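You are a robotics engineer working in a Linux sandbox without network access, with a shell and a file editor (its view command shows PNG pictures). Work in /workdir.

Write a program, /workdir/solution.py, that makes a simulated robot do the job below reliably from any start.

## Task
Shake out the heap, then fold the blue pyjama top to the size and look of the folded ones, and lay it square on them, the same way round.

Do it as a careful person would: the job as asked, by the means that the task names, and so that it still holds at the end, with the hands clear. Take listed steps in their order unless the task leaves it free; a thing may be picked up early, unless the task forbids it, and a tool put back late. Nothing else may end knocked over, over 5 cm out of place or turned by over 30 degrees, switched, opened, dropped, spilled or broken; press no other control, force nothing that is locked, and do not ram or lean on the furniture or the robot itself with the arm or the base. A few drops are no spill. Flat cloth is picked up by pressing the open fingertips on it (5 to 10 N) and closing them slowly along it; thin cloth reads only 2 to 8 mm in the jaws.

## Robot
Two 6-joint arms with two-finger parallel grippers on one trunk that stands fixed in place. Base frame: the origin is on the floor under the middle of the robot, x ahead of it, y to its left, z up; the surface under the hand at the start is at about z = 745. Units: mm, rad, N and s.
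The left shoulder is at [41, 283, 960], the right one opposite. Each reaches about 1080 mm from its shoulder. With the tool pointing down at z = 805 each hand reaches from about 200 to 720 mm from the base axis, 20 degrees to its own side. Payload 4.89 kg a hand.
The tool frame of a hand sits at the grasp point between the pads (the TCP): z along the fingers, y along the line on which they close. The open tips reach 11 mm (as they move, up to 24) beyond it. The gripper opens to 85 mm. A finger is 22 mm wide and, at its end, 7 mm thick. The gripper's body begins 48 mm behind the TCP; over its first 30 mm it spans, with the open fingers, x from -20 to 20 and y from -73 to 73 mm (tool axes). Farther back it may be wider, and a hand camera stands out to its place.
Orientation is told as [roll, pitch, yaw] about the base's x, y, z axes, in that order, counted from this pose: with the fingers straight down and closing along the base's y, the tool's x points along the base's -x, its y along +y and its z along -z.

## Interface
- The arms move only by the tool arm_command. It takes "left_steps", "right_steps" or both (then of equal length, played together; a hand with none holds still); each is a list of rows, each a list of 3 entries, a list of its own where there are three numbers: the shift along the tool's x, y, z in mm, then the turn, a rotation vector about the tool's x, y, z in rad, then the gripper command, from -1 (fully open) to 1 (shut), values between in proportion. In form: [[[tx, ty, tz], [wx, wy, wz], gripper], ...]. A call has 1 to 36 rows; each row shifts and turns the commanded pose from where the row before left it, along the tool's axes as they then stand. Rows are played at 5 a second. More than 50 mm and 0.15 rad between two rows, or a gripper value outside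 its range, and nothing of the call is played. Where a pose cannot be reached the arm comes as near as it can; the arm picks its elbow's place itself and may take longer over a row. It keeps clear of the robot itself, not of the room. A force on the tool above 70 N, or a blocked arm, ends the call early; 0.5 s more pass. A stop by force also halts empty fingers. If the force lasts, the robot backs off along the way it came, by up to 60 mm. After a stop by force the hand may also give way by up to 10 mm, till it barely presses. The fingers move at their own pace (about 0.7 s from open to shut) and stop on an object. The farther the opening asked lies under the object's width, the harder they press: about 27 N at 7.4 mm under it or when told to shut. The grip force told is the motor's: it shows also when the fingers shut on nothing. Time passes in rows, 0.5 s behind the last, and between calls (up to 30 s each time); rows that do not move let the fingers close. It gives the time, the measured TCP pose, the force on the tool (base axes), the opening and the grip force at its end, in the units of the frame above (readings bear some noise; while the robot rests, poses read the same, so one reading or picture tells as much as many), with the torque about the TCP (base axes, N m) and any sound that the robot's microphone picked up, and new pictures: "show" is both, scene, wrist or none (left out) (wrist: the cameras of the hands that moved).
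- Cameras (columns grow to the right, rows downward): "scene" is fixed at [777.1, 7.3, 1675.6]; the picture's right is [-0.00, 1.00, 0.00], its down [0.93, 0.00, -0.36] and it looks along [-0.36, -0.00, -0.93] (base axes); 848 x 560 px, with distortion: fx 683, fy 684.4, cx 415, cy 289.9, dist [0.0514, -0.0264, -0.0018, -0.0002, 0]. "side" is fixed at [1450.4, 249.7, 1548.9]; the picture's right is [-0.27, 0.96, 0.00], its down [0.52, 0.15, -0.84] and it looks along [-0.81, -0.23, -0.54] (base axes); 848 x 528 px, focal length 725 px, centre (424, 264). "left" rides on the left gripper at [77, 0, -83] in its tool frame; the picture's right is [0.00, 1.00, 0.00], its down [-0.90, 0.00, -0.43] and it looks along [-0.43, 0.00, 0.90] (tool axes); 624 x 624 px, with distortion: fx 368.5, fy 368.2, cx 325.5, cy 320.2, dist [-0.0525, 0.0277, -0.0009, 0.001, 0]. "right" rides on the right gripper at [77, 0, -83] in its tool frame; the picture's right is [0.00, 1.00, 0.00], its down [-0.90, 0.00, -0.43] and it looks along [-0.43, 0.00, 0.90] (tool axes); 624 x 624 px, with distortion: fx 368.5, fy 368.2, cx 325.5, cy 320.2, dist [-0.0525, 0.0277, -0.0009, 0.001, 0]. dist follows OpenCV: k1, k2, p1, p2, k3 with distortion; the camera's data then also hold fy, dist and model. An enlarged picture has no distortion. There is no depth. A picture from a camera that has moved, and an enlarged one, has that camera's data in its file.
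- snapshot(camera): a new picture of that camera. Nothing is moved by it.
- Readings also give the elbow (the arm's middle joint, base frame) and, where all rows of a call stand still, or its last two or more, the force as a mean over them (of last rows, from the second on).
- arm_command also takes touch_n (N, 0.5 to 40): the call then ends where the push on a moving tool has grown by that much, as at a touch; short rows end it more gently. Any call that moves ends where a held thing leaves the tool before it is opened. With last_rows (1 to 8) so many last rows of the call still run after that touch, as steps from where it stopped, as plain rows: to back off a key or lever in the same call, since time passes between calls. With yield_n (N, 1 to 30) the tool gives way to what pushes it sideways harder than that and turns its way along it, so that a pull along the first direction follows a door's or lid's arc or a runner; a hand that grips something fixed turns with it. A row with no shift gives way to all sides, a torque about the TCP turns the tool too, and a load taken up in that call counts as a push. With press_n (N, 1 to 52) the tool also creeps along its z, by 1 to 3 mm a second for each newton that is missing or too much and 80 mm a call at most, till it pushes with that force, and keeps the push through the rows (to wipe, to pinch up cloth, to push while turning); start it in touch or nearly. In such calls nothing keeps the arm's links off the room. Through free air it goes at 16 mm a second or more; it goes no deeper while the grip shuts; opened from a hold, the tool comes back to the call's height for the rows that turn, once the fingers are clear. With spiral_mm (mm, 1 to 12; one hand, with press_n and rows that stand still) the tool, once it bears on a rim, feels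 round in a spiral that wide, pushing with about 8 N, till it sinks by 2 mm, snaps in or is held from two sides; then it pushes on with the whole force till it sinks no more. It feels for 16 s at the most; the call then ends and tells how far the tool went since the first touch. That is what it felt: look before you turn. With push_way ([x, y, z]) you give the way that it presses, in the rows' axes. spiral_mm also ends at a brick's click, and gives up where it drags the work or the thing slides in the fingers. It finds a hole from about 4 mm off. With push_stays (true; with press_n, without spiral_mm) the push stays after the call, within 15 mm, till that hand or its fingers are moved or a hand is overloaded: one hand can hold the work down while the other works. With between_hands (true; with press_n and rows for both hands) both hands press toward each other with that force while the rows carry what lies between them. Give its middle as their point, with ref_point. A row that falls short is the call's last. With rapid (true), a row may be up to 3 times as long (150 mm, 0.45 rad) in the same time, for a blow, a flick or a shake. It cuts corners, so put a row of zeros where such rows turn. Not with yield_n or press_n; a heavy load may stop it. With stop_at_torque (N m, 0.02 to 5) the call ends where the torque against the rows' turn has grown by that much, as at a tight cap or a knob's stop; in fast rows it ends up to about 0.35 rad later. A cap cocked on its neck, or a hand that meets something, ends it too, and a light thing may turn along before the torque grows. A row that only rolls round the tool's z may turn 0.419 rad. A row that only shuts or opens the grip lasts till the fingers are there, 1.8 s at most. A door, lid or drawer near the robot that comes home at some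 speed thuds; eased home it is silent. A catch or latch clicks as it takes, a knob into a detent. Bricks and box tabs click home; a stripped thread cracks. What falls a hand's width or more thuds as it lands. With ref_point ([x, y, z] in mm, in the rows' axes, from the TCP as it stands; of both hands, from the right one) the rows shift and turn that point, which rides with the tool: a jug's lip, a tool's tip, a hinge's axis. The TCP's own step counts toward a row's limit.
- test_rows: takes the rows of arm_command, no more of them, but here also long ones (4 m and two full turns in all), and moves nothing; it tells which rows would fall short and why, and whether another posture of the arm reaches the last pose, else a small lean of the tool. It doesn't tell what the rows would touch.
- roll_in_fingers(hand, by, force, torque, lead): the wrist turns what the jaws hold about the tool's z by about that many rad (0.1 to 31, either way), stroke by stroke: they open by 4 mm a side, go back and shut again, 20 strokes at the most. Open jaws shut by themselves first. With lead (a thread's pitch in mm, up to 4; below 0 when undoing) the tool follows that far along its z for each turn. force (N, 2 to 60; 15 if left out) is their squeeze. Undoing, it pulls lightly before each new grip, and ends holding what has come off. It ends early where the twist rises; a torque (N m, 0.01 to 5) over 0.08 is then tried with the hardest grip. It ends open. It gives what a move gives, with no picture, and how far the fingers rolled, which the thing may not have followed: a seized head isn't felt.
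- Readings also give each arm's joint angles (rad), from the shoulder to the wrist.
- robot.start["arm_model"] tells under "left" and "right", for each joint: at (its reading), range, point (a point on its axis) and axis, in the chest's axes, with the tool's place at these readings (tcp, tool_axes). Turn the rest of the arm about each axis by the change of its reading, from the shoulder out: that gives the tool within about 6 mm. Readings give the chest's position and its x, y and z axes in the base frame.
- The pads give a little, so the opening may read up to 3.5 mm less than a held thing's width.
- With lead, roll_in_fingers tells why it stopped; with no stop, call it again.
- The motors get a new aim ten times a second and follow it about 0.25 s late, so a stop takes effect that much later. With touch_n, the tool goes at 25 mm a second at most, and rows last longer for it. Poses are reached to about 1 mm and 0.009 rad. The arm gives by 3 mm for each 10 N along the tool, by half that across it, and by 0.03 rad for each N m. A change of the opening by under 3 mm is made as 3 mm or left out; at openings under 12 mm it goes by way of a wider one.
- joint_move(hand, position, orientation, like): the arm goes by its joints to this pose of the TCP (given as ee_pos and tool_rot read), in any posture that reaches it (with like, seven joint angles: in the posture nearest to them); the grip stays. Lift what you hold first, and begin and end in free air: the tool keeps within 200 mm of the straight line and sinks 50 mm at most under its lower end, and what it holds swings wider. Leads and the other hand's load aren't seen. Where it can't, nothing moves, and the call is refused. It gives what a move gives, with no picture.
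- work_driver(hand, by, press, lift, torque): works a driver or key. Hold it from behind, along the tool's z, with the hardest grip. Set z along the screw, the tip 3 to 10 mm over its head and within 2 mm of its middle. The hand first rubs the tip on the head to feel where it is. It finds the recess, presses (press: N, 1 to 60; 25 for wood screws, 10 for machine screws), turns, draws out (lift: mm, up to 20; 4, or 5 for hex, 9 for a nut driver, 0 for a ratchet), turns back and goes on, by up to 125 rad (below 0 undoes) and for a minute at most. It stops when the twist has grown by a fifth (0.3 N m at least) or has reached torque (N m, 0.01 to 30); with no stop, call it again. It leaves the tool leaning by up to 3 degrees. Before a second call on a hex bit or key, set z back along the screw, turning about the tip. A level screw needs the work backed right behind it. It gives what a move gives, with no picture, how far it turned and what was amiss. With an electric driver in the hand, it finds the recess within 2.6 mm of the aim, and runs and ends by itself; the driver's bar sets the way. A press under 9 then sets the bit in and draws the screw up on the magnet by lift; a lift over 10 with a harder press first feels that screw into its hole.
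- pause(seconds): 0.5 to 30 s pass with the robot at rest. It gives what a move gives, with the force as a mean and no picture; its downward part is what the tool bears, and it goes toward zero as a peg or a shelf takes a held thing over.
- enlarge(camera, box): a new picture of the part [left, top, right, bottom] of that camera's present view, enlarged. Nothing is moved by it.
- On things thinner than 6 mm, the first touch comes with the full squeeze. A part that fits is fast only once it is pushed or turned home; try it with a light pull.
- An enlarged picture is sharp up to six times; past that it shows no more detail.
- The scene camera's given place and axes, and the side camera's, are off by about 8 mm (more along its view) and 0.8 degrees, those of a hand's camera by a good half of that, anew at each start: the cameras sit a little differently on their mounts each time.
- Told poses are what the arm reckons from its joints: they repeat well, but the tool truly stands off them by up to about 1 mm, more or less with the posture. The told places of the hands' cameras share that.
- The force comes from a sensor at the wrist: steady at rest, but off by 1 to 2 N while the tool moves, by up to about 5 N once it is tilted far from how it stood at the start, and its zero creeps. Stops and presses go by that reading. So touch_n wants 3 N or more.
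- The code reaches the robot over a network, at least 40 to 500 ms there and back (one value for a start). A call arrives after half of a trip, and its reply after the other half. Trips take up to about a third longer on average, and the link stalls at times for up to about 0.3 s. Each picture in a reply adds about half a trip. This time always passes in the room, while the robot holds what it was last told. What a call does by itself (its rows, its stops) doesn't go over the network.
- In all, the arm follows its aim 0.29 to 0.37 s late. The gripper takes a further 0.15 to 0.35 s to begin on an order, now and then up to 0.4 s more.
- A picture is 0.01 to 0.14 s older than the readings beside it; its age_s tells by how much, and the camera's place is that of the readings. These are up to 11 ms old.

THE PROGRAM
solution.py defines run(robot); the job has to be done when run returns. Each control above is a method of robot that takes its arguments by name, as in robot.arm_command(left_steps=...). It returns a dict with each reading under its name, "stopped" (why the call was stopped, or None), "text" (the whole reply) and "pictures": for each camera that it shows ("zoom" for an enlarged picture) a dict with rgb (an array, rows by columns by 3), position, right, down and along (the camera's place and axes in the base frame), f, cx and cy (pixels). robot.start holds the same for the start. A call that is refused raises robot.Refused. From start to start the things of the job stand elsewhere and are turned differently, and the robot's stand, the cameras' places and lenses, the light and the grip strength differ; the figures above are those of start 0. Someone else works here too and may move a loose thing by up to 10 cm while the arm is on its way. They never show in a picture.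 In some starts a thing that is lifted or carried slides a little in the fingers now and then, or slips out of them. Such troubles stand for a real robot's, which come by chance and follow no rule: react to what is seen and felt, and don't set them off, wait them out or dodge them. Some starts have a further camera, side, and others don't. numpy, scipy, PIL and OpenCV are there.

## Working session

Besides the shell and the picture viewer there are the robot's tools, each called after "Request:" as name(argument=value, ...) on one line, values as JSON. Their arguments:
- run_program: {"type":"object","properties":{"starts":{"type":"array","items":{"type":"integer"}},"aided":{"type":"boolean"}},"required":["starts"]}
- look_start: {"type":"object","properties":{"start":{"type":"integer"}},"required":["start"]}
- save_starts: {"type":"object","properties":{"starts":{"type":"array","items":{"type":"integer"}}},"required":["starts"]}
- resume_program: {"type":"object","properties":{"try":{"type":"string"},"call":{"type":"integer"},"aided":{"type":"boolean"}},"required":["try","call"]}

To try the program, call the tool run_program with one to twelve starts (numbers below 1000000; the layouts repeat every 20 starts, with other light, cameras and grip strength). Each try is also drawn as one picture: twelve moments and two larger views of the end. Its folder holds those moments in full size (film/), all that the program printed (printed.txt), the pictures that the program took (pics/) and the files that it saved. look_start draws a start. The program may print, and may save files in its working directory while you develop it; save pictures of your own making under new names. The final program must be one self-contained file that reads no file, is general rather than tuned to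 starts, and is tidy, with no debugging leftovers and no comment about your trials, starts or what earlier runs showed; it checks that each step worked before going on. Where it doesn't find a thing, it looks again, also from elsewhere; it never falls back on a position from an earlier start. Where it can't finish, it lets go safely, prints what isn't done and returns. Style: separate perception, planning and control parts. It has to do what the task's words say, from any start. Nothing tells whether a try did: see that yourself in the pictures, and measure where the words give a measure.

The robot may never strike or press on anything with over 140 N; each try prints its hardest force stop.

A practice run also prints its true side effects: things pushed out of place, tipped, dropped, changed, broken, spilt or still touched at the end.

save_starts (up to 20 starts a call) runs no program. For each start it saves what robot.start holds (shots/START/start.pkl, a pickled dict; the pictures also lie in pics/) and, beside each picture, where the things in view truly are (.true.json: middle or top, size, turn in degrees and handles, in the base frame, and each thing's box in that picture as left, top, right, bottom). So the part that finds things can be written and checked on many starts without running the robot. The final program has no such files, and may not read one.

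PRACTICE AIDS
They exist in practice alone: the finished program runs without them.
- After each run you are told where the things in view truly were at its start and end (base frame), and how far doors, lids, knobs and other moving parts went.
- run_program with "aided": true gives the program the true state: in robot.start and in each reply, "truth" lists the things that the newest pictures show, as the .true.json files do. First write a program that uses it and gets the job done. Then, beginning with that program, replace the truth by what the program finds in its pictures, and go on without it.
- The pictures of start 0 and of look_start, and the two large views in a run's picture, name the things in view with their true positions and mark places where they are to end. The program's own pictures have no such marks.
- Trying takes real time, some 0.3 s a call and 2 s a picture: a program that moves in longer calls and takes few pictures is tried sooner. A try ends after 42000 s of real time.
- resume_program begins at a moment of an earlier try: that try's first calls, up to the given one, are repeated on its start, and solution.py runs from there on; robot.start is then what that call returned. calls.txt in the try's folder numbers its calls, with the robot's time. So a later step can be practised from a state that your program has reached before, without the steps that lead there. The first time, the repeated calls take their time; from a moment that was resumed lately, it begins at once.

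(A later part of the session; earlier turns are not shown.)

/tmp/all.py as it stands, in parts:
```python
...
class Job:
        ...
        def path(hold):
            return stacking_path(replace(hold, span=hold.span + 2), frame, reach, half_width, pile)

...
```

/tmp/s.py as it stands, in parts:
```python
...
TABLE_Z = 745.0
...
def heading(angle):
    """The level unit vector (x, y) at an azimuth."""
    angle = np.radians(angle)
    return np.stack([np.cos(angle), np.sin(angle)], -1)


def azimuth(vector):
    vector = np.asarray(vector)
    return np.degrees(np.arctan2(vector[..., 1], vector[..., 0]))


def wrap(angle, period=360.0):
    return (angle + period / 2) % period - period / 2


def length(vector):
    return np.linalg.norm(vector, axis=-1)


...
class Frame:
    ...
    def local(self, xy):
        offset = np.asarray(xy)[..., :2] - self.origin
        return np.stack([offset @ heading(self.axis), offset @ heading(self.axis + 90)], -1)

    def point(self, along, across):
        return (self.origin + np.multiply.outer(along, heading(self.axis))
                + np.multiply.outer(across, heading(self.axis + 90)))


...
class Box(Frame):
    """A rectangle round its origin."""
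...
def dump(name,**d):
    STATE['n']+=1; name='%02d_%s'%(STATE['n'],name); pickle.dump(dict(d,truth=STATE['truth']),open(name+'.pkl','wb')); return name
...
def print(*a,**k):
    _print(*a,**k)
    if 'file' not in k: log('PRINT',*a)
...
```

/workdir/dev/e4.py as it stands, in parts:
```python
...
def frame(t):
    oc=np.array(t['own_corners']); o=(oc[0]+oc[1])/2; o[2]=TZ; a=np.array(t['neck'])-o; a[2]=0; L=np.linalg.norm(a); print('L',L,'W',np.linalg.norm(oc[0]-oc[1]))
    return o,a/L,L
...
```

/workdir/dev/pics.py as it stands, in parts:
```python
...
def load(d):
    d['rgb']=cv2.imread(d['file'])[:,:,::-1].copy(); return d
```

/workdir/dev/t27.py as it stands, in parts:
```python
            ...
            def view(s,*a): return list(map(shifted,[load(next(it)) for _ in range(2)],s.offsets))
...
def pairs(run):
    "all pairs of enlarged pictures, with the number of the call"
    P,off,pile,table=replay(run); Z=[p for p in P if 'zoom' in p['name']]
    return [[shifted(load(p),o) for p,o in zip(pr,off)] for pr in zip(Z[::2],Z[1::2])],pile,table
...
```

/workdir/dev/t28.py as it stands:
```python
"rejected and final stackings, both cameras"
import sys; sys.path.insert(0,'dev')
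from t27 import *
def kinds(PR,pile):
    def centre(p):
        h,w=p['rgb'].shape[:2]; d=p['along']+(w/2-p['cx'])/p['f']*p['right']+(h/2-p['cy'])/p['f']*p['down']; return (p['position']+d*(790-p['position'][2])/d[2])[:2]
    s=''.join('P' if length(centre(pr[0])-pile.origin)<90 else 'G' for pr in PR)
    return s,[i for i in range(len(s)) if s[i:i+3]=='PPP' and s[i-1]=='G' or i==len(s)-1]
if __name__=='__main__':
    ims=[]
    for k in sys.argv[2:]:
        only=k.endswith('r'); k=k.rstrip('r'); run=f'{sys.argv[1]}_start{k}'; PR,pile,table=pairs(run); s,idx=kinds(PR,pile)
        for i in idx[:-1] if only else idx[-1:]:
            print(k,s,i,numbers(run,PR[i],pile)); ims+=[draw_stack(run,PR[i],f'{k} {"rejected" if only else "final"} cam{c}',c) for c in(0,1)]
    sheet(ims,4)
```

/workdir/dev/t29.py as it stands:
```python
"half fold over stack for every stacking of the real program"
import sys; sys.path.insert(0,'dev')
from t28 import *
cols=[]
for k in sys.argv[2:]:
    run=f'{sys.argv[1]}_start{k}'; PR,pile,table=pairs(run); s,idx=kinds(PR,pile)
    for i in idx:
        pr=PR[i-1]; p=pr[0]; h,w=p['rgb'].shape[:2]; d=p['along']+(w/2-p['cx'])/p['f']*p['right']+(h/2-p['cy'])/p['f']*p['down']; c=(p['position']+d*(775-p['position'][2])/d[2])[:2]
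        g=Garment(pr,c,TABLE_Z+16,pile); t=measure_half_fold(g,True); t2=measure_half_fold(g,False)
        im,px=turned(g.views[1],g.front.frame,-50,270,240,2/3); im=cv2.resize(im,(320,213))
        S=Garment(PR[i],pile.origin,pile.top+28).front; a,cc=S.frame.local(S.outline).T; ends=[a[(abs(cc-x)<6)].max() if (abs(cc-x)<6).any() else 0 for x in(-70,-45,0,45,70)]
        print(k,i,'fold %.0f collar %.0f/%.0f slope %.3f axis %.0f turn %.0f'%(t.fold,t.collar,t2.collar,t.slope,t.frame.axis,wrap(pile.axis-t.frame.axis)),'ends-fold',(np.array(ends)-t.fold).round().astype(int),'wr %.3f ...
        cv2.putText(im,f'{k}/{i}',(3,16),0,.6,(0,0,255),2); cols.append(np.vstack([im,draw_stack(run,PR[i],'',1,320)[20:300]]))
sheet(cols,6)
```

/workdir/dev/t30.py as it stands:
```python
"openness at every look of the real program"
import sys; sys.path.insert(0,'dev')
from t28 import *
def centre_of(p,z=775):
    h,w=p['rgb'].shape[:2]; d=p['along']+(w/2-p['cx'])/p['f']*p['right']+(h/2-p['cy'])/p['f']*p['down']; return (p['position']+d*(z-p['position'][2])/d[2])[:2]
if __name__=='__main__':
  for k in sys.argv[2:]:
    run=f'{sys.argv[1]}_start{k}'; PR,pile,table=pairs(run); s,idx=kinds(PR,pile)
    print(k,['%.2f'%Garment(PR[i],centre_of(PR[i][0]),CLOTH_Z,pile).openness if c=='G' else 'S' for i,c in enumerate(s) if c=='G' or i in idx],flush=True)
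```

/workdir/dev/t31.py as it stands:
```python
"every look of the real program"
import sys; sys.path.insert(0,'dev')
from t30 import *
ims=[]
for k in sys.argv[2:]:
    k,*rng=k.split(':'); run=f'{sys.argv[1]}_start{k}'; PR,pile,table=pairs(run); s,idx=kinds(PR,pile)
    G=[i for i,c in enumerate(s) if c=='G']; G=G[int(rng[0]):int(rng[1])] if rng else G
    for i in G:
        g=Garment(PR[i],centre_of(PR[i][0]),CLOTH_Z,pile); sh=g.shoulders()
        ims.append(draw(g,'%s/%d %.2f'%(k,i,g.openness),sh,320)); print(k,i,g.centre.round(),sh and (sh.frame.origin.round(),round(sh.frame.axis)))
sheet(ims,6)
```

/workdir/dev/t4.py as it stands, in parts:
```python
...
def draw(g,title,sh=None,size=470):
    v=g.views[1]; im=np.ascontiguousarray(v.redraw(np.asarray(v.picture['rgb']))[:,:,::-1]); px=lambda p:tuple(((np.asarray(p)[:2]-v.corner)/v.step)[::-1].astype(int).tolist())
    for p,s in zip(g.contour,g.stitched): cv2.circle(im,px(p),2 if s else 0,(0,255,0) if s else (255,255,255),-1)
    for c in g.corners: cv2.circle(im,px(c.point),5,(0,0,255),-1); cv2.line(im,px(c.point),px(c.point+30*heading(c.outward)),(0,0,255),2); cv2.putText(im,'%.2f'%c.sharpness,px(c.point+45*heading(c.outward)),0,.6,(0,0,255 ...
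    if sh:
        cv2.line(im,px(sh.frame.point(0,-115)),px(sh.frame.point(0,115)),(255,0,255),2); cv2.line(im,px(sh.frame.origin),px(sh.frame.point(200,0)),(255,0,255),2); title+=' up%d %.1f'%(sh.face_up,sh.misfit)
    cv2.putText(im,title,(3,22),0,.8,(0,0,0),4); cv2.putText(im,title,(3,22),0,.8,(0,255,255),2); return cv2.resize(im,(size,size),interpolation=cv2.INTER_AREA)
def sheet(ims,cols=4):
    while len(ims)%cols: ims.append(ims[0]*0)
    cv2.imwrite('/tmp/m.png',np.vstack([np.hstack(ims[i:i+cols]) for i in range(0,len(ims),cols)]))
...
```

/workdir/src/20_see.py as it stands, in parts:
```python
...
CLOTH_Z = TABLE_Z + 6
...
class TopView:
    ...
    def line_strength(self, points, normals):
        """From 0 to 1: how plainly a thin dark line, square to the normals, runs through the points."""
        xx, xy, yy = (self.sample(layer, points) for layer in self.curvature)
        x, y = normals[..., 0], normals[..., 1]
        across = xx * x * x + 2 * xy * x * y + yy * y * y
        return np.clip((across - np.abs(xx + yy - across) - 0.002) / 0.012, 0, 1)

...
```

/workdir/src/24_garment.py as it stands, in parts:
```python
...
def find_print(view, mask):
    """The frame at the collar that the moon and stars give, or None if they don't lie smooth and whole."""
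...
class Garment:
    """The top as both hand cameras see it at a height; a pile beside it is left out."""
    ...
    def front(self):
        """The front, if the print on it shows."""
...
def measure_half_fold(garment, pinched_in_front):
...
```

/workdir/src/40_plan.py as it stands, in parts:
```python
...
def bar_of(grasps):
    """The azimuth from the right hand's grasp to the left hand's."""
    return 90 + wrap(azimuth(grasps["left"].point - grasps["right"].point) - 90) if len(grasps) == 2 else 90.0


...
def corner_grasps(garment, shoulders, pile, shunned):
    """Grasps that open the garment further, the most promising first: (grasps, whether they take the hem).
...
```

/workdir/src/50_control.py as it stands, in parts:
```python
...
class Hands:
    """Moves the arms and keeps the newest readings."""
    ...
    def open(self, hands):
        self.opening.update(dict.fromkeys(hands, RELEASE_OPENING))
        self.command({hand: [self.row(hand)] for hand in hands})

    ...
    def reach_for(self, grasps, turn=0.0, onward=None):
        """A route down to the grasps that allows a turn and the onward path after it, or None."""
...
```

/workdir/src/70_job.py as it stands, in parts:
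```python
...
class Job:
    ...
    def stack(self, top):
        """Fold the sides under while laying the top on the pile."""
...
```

View /tmp/m.png

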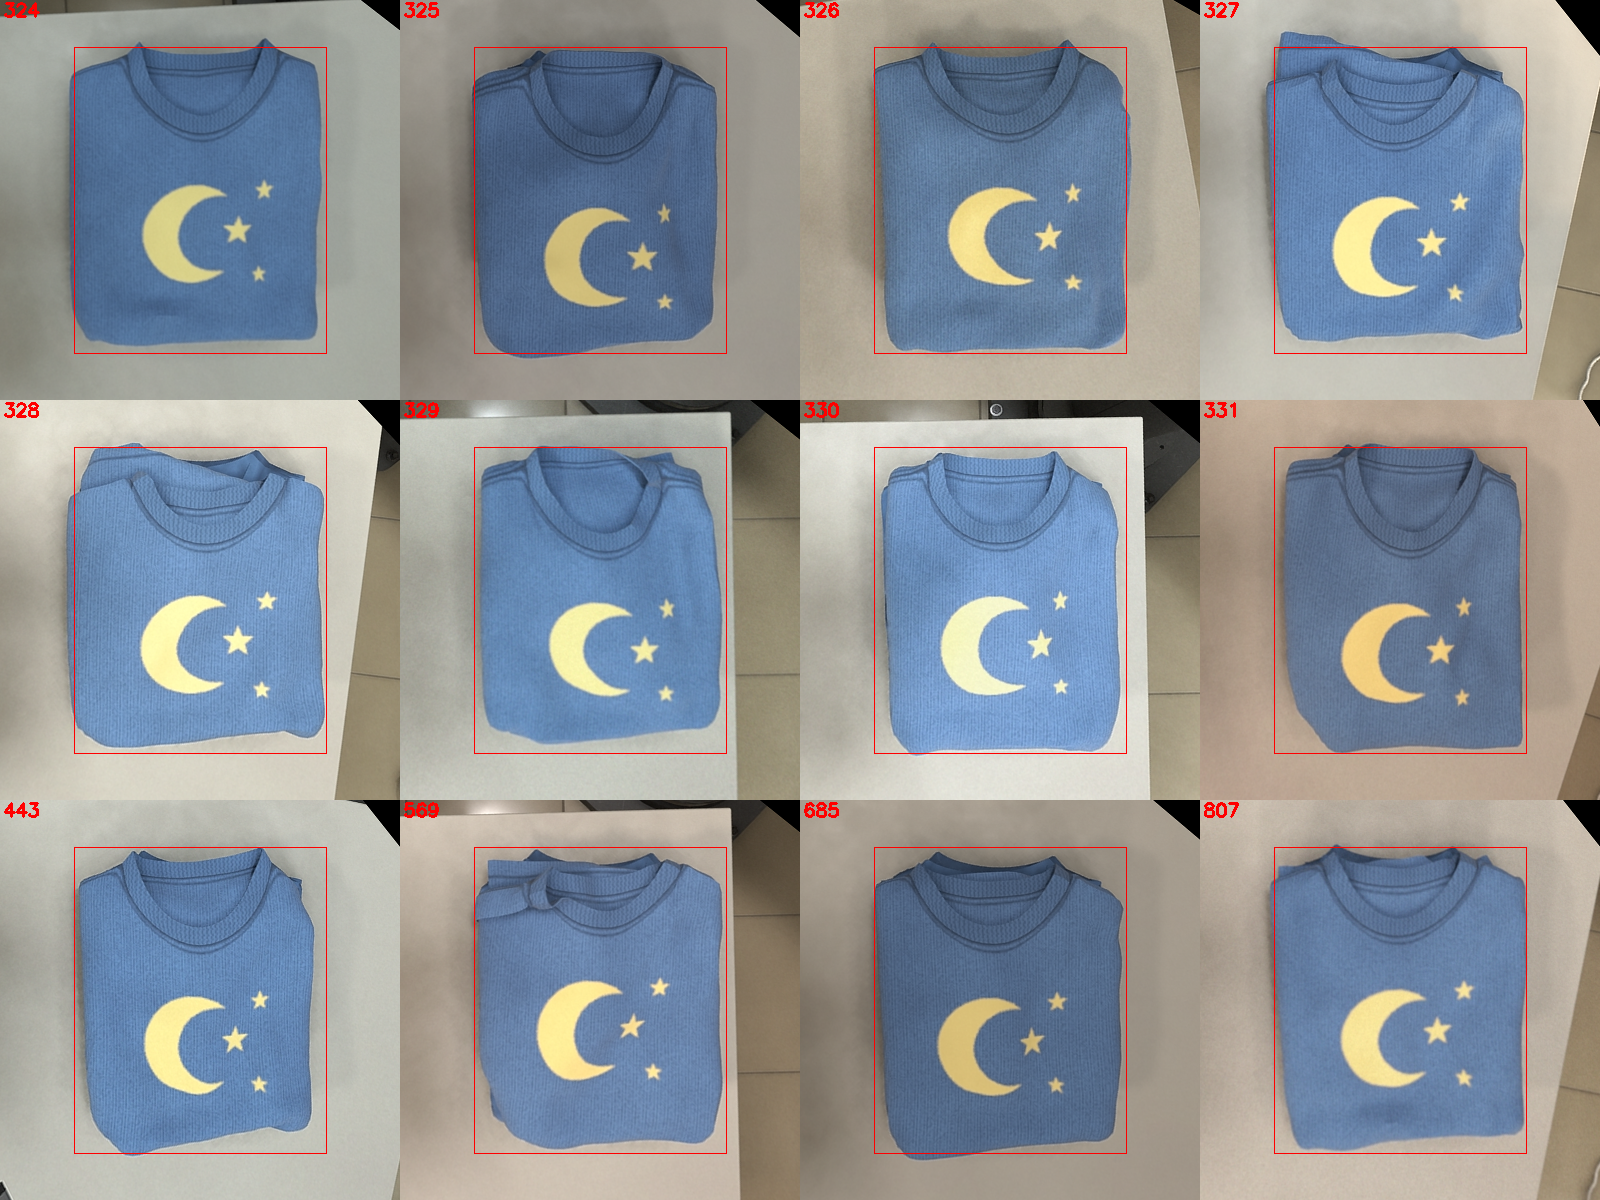

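```bash
cd /workdir; rm -f /tmp/m.png; python3 dev/t29.py 028 324 325 326 327 328 329 330 331 443 569 685 807; cp /tmp/m.png /tmp/m1.png; rm /tmp/m.png; python3 dev/t31.py 028 324:2:16 325:3:7; ls /tmp/m1.png /tmp/m.png
```

```text
324 32 fold 216 collar -4/-13 slope 0.012 axis 135 turn -93 ends-fold [4 5 3 1 0] wr 0.008
325 20 fold 203 collar -22/-22 slope -0.053 axis 133 turn -87 ends-fold [ 7  7  0 -6 -9] wr 0.029
326 8 fold 213 collar -10/-13 slope 0.057 axis 162 turn -127 ends-fold [ 9 10  7  5  6] wr 0.016
327 8 fold 209 collar 0/-13 slope -0.032 axis 55 turn 2 ends-fold [-2 -1 -7 -9 -6] wr 0.009
328 8 fold 208 collar 0/-13 slope 0.001 axis 35 turn 18 ends-fold [ 6  5  0 -7 -4] wr 0.009
329 18 fold 198 collar -21/-21 slope -0.022 axis 132 turn -88 ends-fold [ 5  9  5 -2 -5] wr 0.007
330 24 fold 215 collar -13/-13 slope 0.022 axis 137 turn -92 ends-fold [ 2 -1 -2  0  0] wr 0.008
331 8 fold 200 collar -19/-19 slope 0.091 axis 160 turn -97 ends-fold [ 1 11  6  6  5] wr 0.010
443 14 fold 202 collar -11/-13 slope -0.009 axis 155 turn -98 ends-fold [13 17  7 -2  0] wr 0.008
569 12 fold 225 collar 0/-13 slope 0.005 axis 45 turn -1 ends-fold [-16   1  -3  -8  -7] wr 0.011
685 8 fold 201 collar -22/-22 slope 0.034 axis 132 turn -86 ends-fold [ 6 15  7  4  3] wr 0.011
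685 18 fold 214 collar 0/-13 slope -0.022 axis 24 turn 22 ends-fold [ 7  7  0 -3 -5] wr 0.009
807 8 fold 214 collar 0/-13 slope -0.018 axis 55 turn 4 ends-fold [ 4  5 -1 -2 -2] wr 0.008
324 5 [836. 153.] (array([680., 204.]), -20)
324 7 [762. 243.] (array([822., 169.]), 131)
324 9 [762. 243.] (array([822., 169.]), 131)
324 11 [770. 213.] (array([828., 147.]), 135)
324 13 [770. 213.] (array([830., 148.]), 136)
324 15 [729. 255.] (array([790., 189.]), 135)
324 17 [729. 255.] (array([790., 188.]), 135)
324 19 [730. 254.] (array([790., 187.]), 135)
324 21 [730. 254.] (array([790., 187.]), 135)
324 23 [789. 215.] (array([851., 148.]), 135)
324 25 [789. 215.] (array([850., 147.]), 135)
324 27 [731. 257.] (array([794., 192.]), 136)
324 29 [731. 257.] (array([794., 192.]), 136)
324 31 [758. 251.] None
325 7 [ 956. -216.] None
325 9 [ 872. -258.] None
325 11 [797. 229.] (array([856., 148.]), 134)
325 13 [797. 229.] (array([855., 147.]), 134)
/tmp/m.png
/tmp/m1.png
```

View /tmp/m1.png

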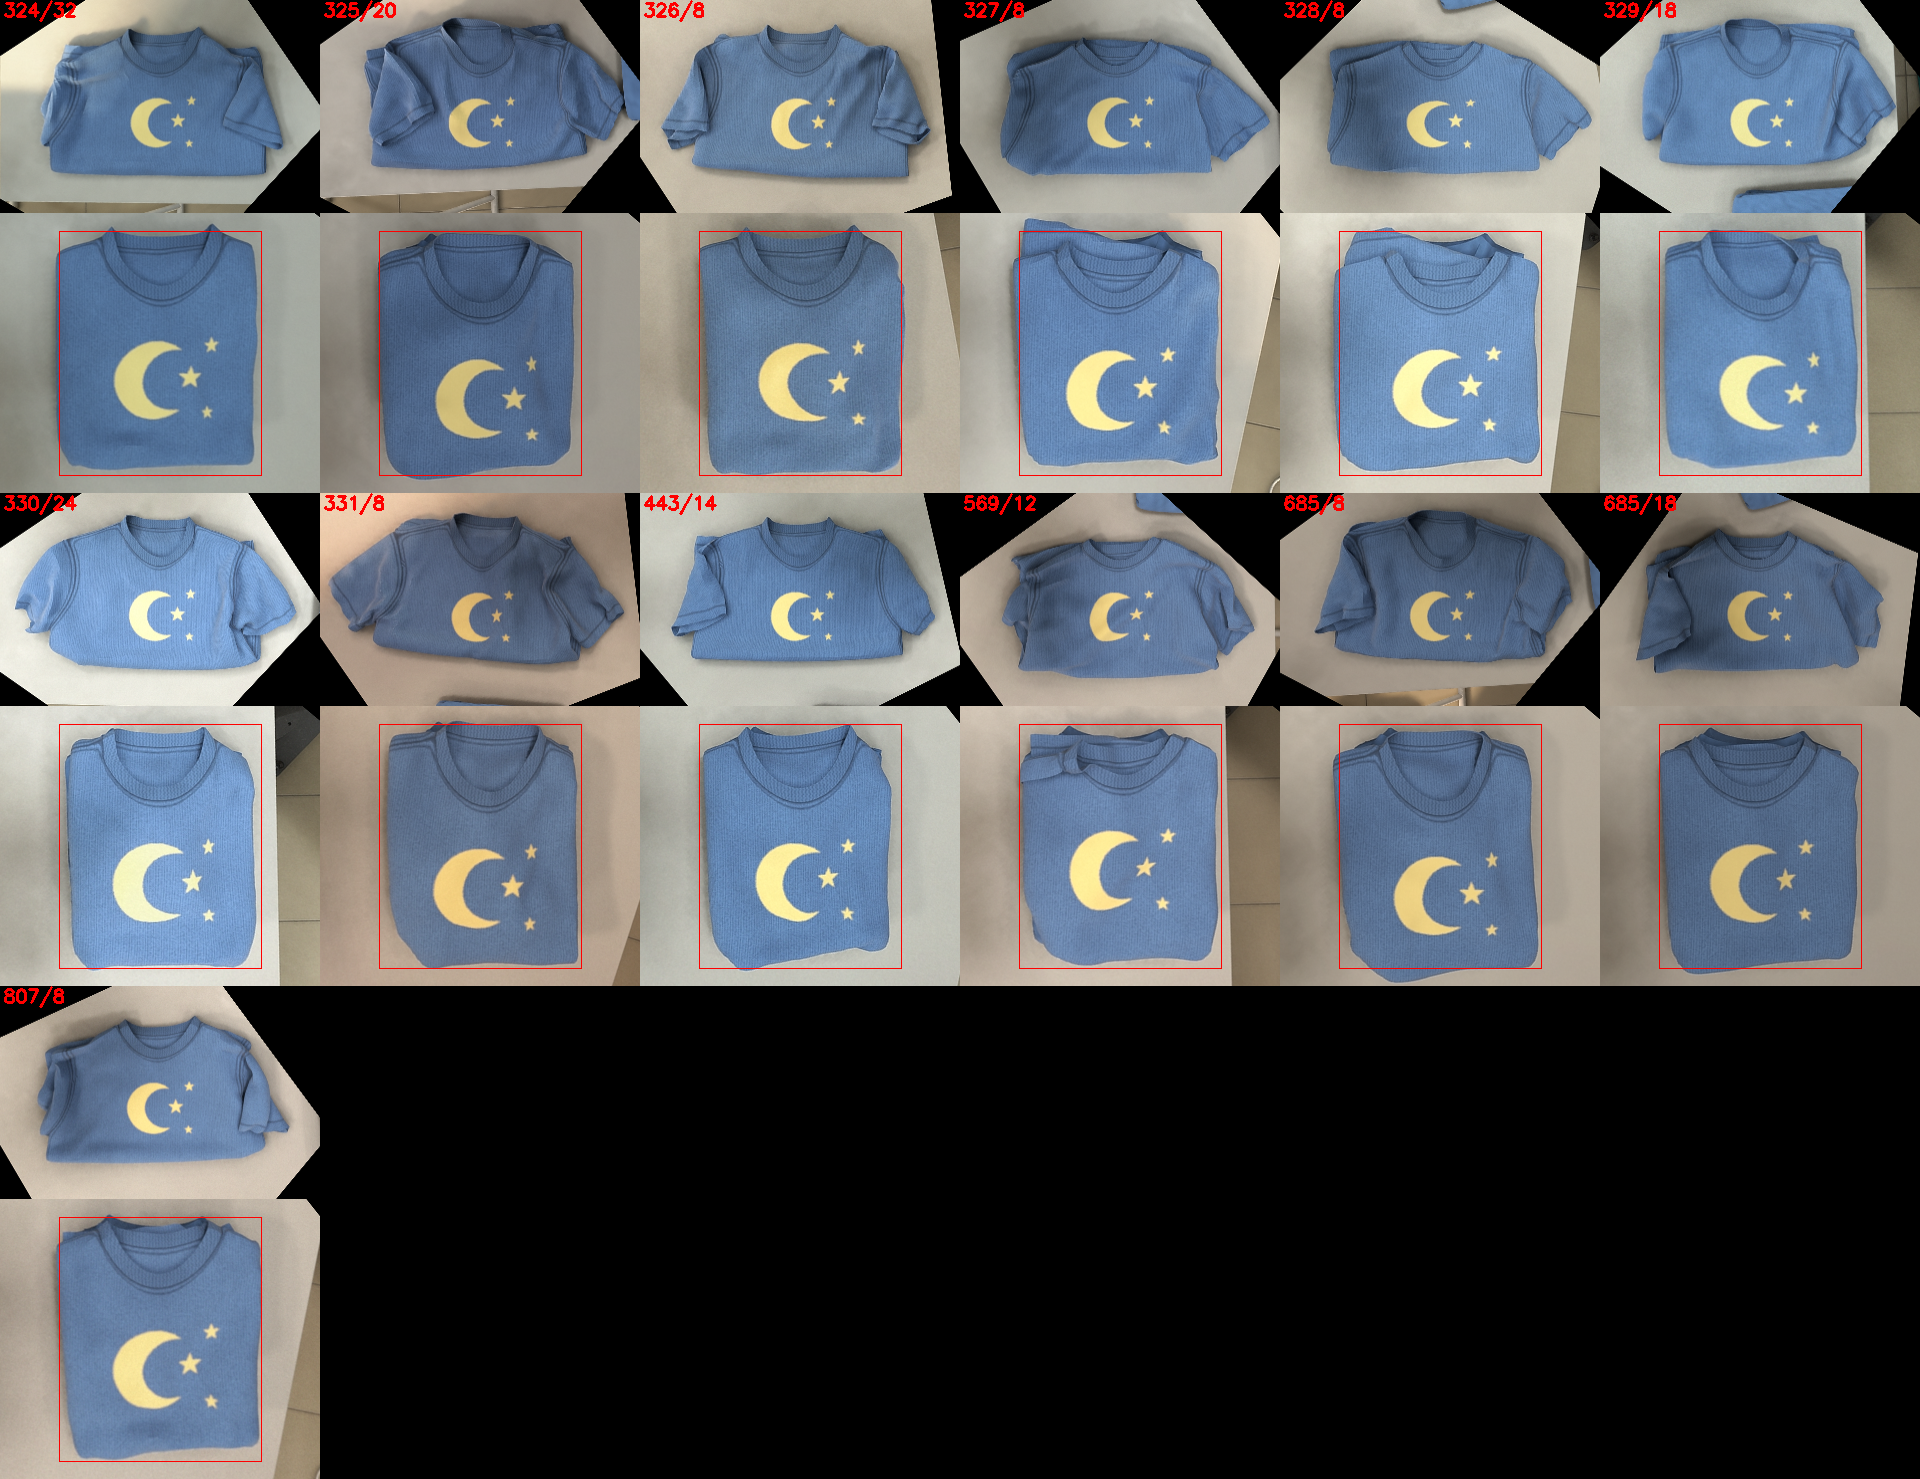

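View /tmp/m.png

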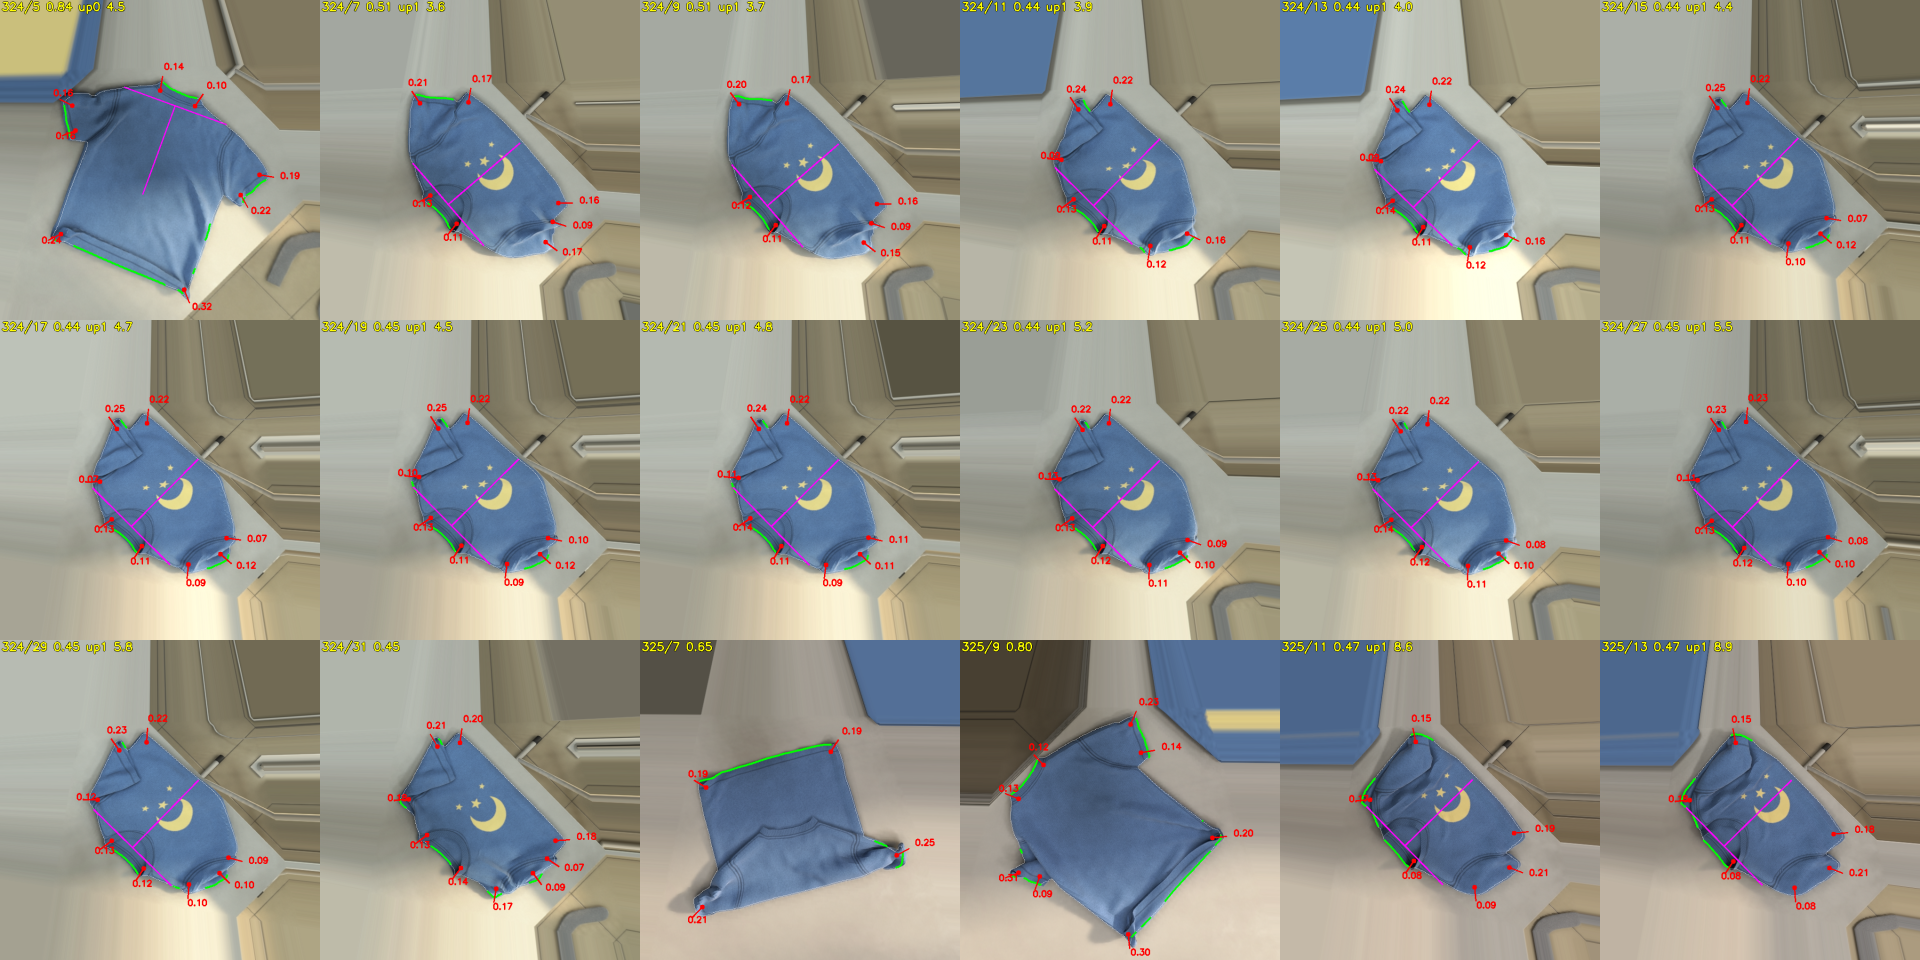

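```bash
cd /workdir; cat > dev/t33.py <<'EOF'
"cache all stackings of the real program: (name, half garment pictures, stack pictures, pile)"
import sys; sys.path.insert(0,'dev')
from t30 import *
import glob
def stackings(*batches):
    for b in batches:
      for run in sorted(x.split('/')[-1] for x in glob.glob(f'/workdir/runs/{b}_start*')):
        f=f'/tmp/st_{run}.pkl'
        if not os.path.exists(f):
            PR,pile,table=pairs(run); s,idx=kinds(PR,pile); pickle.dump([(i,PR[i-1],PR[i],vars(pile)) for i in idx],open(f,'wb'))
        for i,half,st,pile in pickle.load(open(f,'rb')): yield run,i,half,st,Box(**pile)
def wings(view,frame):
    out=[]
    for side in(-1,1):
        ac=side*np.arange(25,51,5.); P=np.stack([62-ac**2/80,ac],-1)
        shifts=np.array(list(product(np.arange(-12.,13),np.arange(-10.,11,2))))[:,None]
        out.append(view.line_strength(frame.point(*np.moveaxis(P+shifts,-1,0)),heading(frame.axis+np.degrees(np.arctan(ac/40)))).mean(1).max())
    return out
if __name__=='__main__':
  for run,i,half,st,pile in stackings(*sys.argv[1:]):
    h=Garment(half,centre_of(half[0]),TABLE_Z+16,pile); front=wrap(h.front.frame.axis)<90; t=measure_half_fold(h,front)
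    g=Garment(st,pile.origin,pile.top+28); S=g.front; a,c=S.frame.local(S.outline).T; ha,hc=h.front.frame.local(h.front.outline).T
    w=np.max([wings(v,find_print(v,m) or S.frame) for v,m in zip(g.views,g.masks)],0)
    print(run[9:],i,'F' if front else 'B','fold %.0f collar %.0f seen %.0f'%(t.fold,t.collar,ha[abs(hc)<65].min()),'| half L %.0f'%(ha[(hc<-65)&(hc>-110)].min()-t.collar),'| shoulders L %.0f R %.0f'%tuple(a[(s*c>62)&(s*c<85)].min()-t.collar for s in(-1,1)),'wings',w.round(2),flush=True)
EOF
python3 dev/t33.py 027 028
```

```text
312 8 B fold 210 collar -20 seen -20 | half L 15 | shoulders L 22 R 22 wings [1. 1.]
312 20 F fold 210 collar 0 seen 10 | half L 22 | shoulders L -6 R 12 wings [1. 1.]
313 8 B fold 216 collar -13 seen -13 | half L 15 | shoulders L 19 R 21 wings [1. 1.]
314 8 B fold 200 collar -13 seen -10 | half L 4 | shoulders L 10 R 6 wings [1.   0.93]
315 8 F fold 208 collar 0 seen 8 | half L 17 | shoulders L 7 R 10 wings [1. 1.]
316 8 B fold 197 collar -22 seen -22 | half L 10 | shoulders L 15 R 14 wings [1.   0.99]
317 8 B fold 205 collar -22 seen -22 | half L 13 | shoulders L 24 R 25 wings [1. 1.]
318 16 F fold 201 collar -6 seen -6 | half L 18 | shoulders L 17 R 18 wings [1. 1.]
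318 28 F fold 221 collar 0 seen 3 | half L 9 | shoulders L 8 R 17 wings [1. 1.]
319 12 B fold 214 collar -13 seen -13 | half L 12 | shoulders L 15 R 23 wings [1. 1.]
319 20 F fold 222 collar 0 seen 5 | half L 18 | shoulders L 23 R 20 wings [1. 1.]
320 8 F fold 220 collar 0 seen 5 | half L 18 | shoulders L 21 R 15 wings [1. 1.]
320 16 F fold 225 collar 0 seen 5 | half L 18 | shoulders L 15 R 15 wings [1. 1.]
321 8 B fold 200 collar -17 seen -17 | half L 12 | shoulders L 15 R 12 wings [1. 1.]
322 8 B fold 212 collar -15 seen -15 | half L 15 | shoulders L 21 R 16 wings [1. 1.]
323 20 F fold 214 collar 0 seen 3 | half L 17 | shoulders L 16 R 9 wings [1. 1.]
324 32 B fold 216 collar -13 seen -4 | half L 22 | shoulders L 22 R 17 wings [1. 1.]
325 20 B fold 203 collar -22 seen -22 | half L 12 | shoulders L 20 R 18 wings [1. 1.]
326 8 B fold 213 collar -13 seen -10 | half L 15 | shoulders L 22 R 22 wings [1. 1.]
327 8 F fold 209 collar 0 seen 11 | half L 16 | shoulders L -7 R 13 wings [1. 1.]
328 8 F fold 208 collar 0 seen 13 | half L 15 | shoulders L 5 R 13 wings [1. 1.]
329 18 B fold 198 collar -21 seen -21 | half L 10 | shoulders L 10 R 24 wings [1.   0.83]
330 24 B fold 215 collar -13 seen -13 | half L 11 | shoulders L 18 R 27 wings [1. 1.]
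331 8 B fold 200 collar -19 seen -19 | half L 10 | shoulders L 24 R 26 wings [1. 1.]
443 14 B fold 202 collar -13 seen -11 | half L 13 | shoulders L 14 R 22 wings [1. 1.]
569 12 F fold 225 collar 0 seen 17 | half L 29 | shoulders L 20 R 14 wings [0.83 1.  ]
685 8 B fold 201 collar -22 seen -22 | half L 13 | shoulders L 25 R 23 wings [1.   0.83]
685 18 F fold 214 collar 0 seen 8 | half L 13 | shoulders L 16 R 13 wings [1. 1.]
807 8 F fold 214 collar 0 seen 2 | half L 11 | shoulders L 12 R 13 wings [1. 1.]
```

```bash
cd /workdir; rm -f /tmp/m.png; python3 dev/t31.py 028 330:1:11 329:2:8 325:2:3 325:7:8; ls /tmp/m.png
```

```text
330 3 [828.   2.] None
330 5 [880.  20.] None
330 7 [860.  90.] None
330 9 [823. 136.] None
330 11 [822.  75.] None
330 13 [828. 136.] None
330 15 [836.  84.] None
330 17 [822.  82.] None
330 19 [879. -19.] None
330 21 [851.  58.] (array([701.,  84.]), -10)
329 5 [909. 187.] None
329 7 [ 873. -127.] None
329 9 [916.  98.] None
329 11 [ 858. -168.] None
329 13 [883.  71.] None
329 15 [ 859. -177.] (array([ 711., -238.]), 27)
325 5 [ 893. -226.] None
325 15 [ 944. -155.] None
/tmp/m.png
```

View /tmp/m.png

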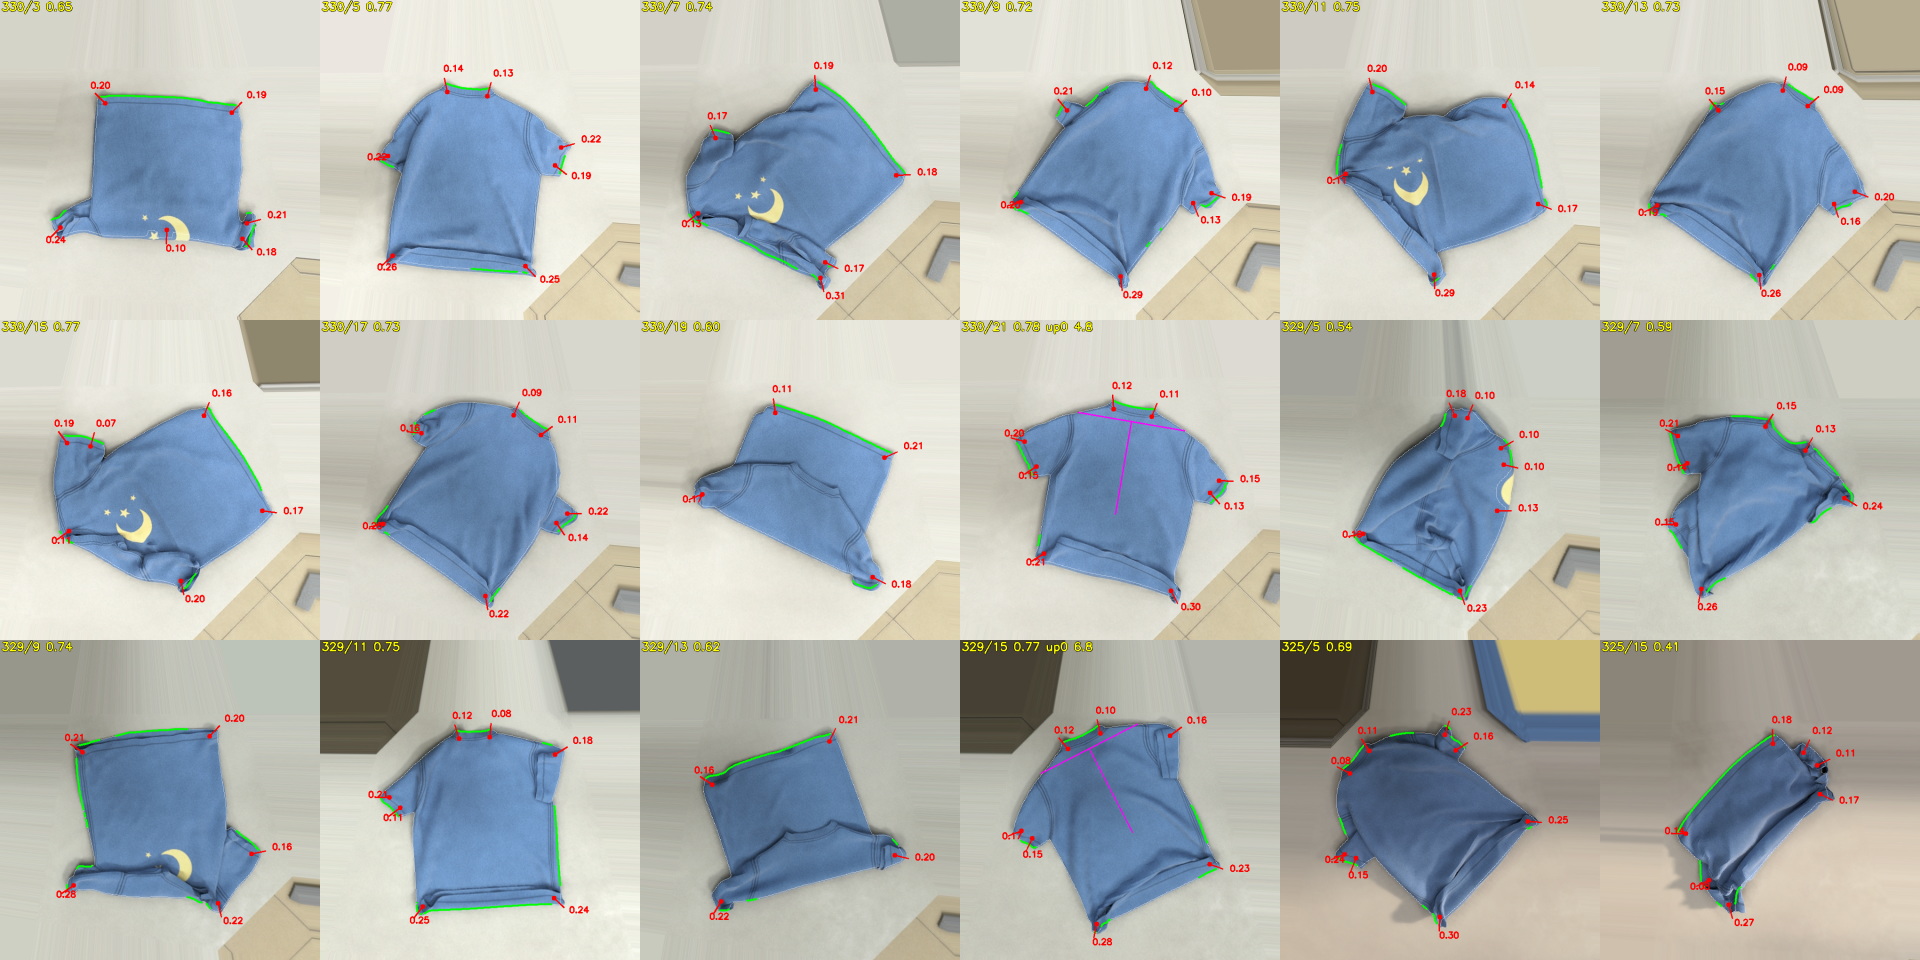

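```bash
cd /workdir; cat > dev/t34.py <<'EOF'
import sys; sys.path.insert(0,'dev')
from t30 import *
from types import SimpleNamespace as NS
start=pickle.load(open('/workdir/shots/0/start.pkl','rb'))
ims=[]
for run,I in (('028_start330',(5,9,13,17)),('028_start329',(11,)),('028_start325',(5,9)),('027_start323',(9,13))):
    PR,pile,table=pairs(run)
    for i in I:
        g=Garment(PR[i],centre_of(PR[i][0]),CLOTH_Z,pile); H=Hands(NS(start=start)); H.pile=pile
        far=sorted(g.corners,key=lambda c:-c.point[0]); a=far[0]; b=max((c for c in far[1:] if 230<length(c.point-a.point)<350),key=lambda c:c.point[0]+600*c.sharpness)
        axis=azimuth(a.point-b.point)+90; sh=[(a.point,35.),(b.point,35.)]
        im=draw(g,f'{run[9:]}/{i}',None,680); v=g.views[1]; px=lambda p:tuple(((np.asarray(p)[:2]-v.corner)/v.step)[::-1].astype(int).tolist())
        for S,col,th in((None,(0,0,0),9),(NS(frame=NS(axis=axis)),(0,255,255),3)):
            for n,(gr,hem) in enumerate(corner_grasps(g,S,pile,sh)[:30]):
                if H.reach_for(gr,90-bar_of(gr)):
                    p=[x.point for x in gr.values()]; cv2.line(im,px(p[0]),px(p[-1]),col,th); print(run,i,bool(S),n,hem,np.round(p).tolist()); break
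        ims.append(cv2.resize(im,(300,300),interpolation=cv2.INTER_AREA))
sheet(ims,5)
EOF
rm -f /tmp/m.png; python3 dev/t34.py; ls /tmp/m.png
```

```text
028_start330 5 False 0 False [[808.0, 216.0], [690.0, -26.0]]
028_start330 5 True 0 False [[808.0, 216.0], [690.0, -26.0]]
028_start330 9 False 0 False [[864.0, 334.0], [642.0, 194.0]]
028_start330 9 True 0 False [[864.0, 334.0], [642.0, 194.0]]
028_start330 13 False 0 False [[861.0, 345.0], [646.0, 192.0]]
028_start330 13 True 0 False [[861.0, 345.0], [646.0, 192.0]]
028_start330 17 False 0 False [[863.0, 274.0], [693.0, -37.0]]
028_start330 17 True 0 False [[863.0, 274.0], [693.0, -37.0]]
028_start329 11 False 0 False [[715.0, -14.0], [806.0, -366.0]]
028_start329 11 True 0 False [[715.0, -14.0], [806.0, -366.0]]
028_start325 5 False 0 False [[901.0, -9.0], [717.0, -185.0]]
028_start325 5 True 0 False [[901.0, -9.0], [717.0, -185.0]]
028_start325 9 False 0 False [[651.0, -206.0], [810.0, -445.0]]
028_start325 9 True 0 False [[893.0, -32.0], [651.0, -206.0]]
027_start323 9 False 0 False [[775.0, 366.0], [703.0, 112.0]]
027_start323 9 True 0 False [[703.0, 112.0], [941.0, 4.0]]
027_start323 13 False 0 False [[934.0, 409.0], [699.0, 134.0]]
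027_start323 13 True 0 False [[934.0, 409.0], [699.0, 134.0]]
/tmp/m.png
```

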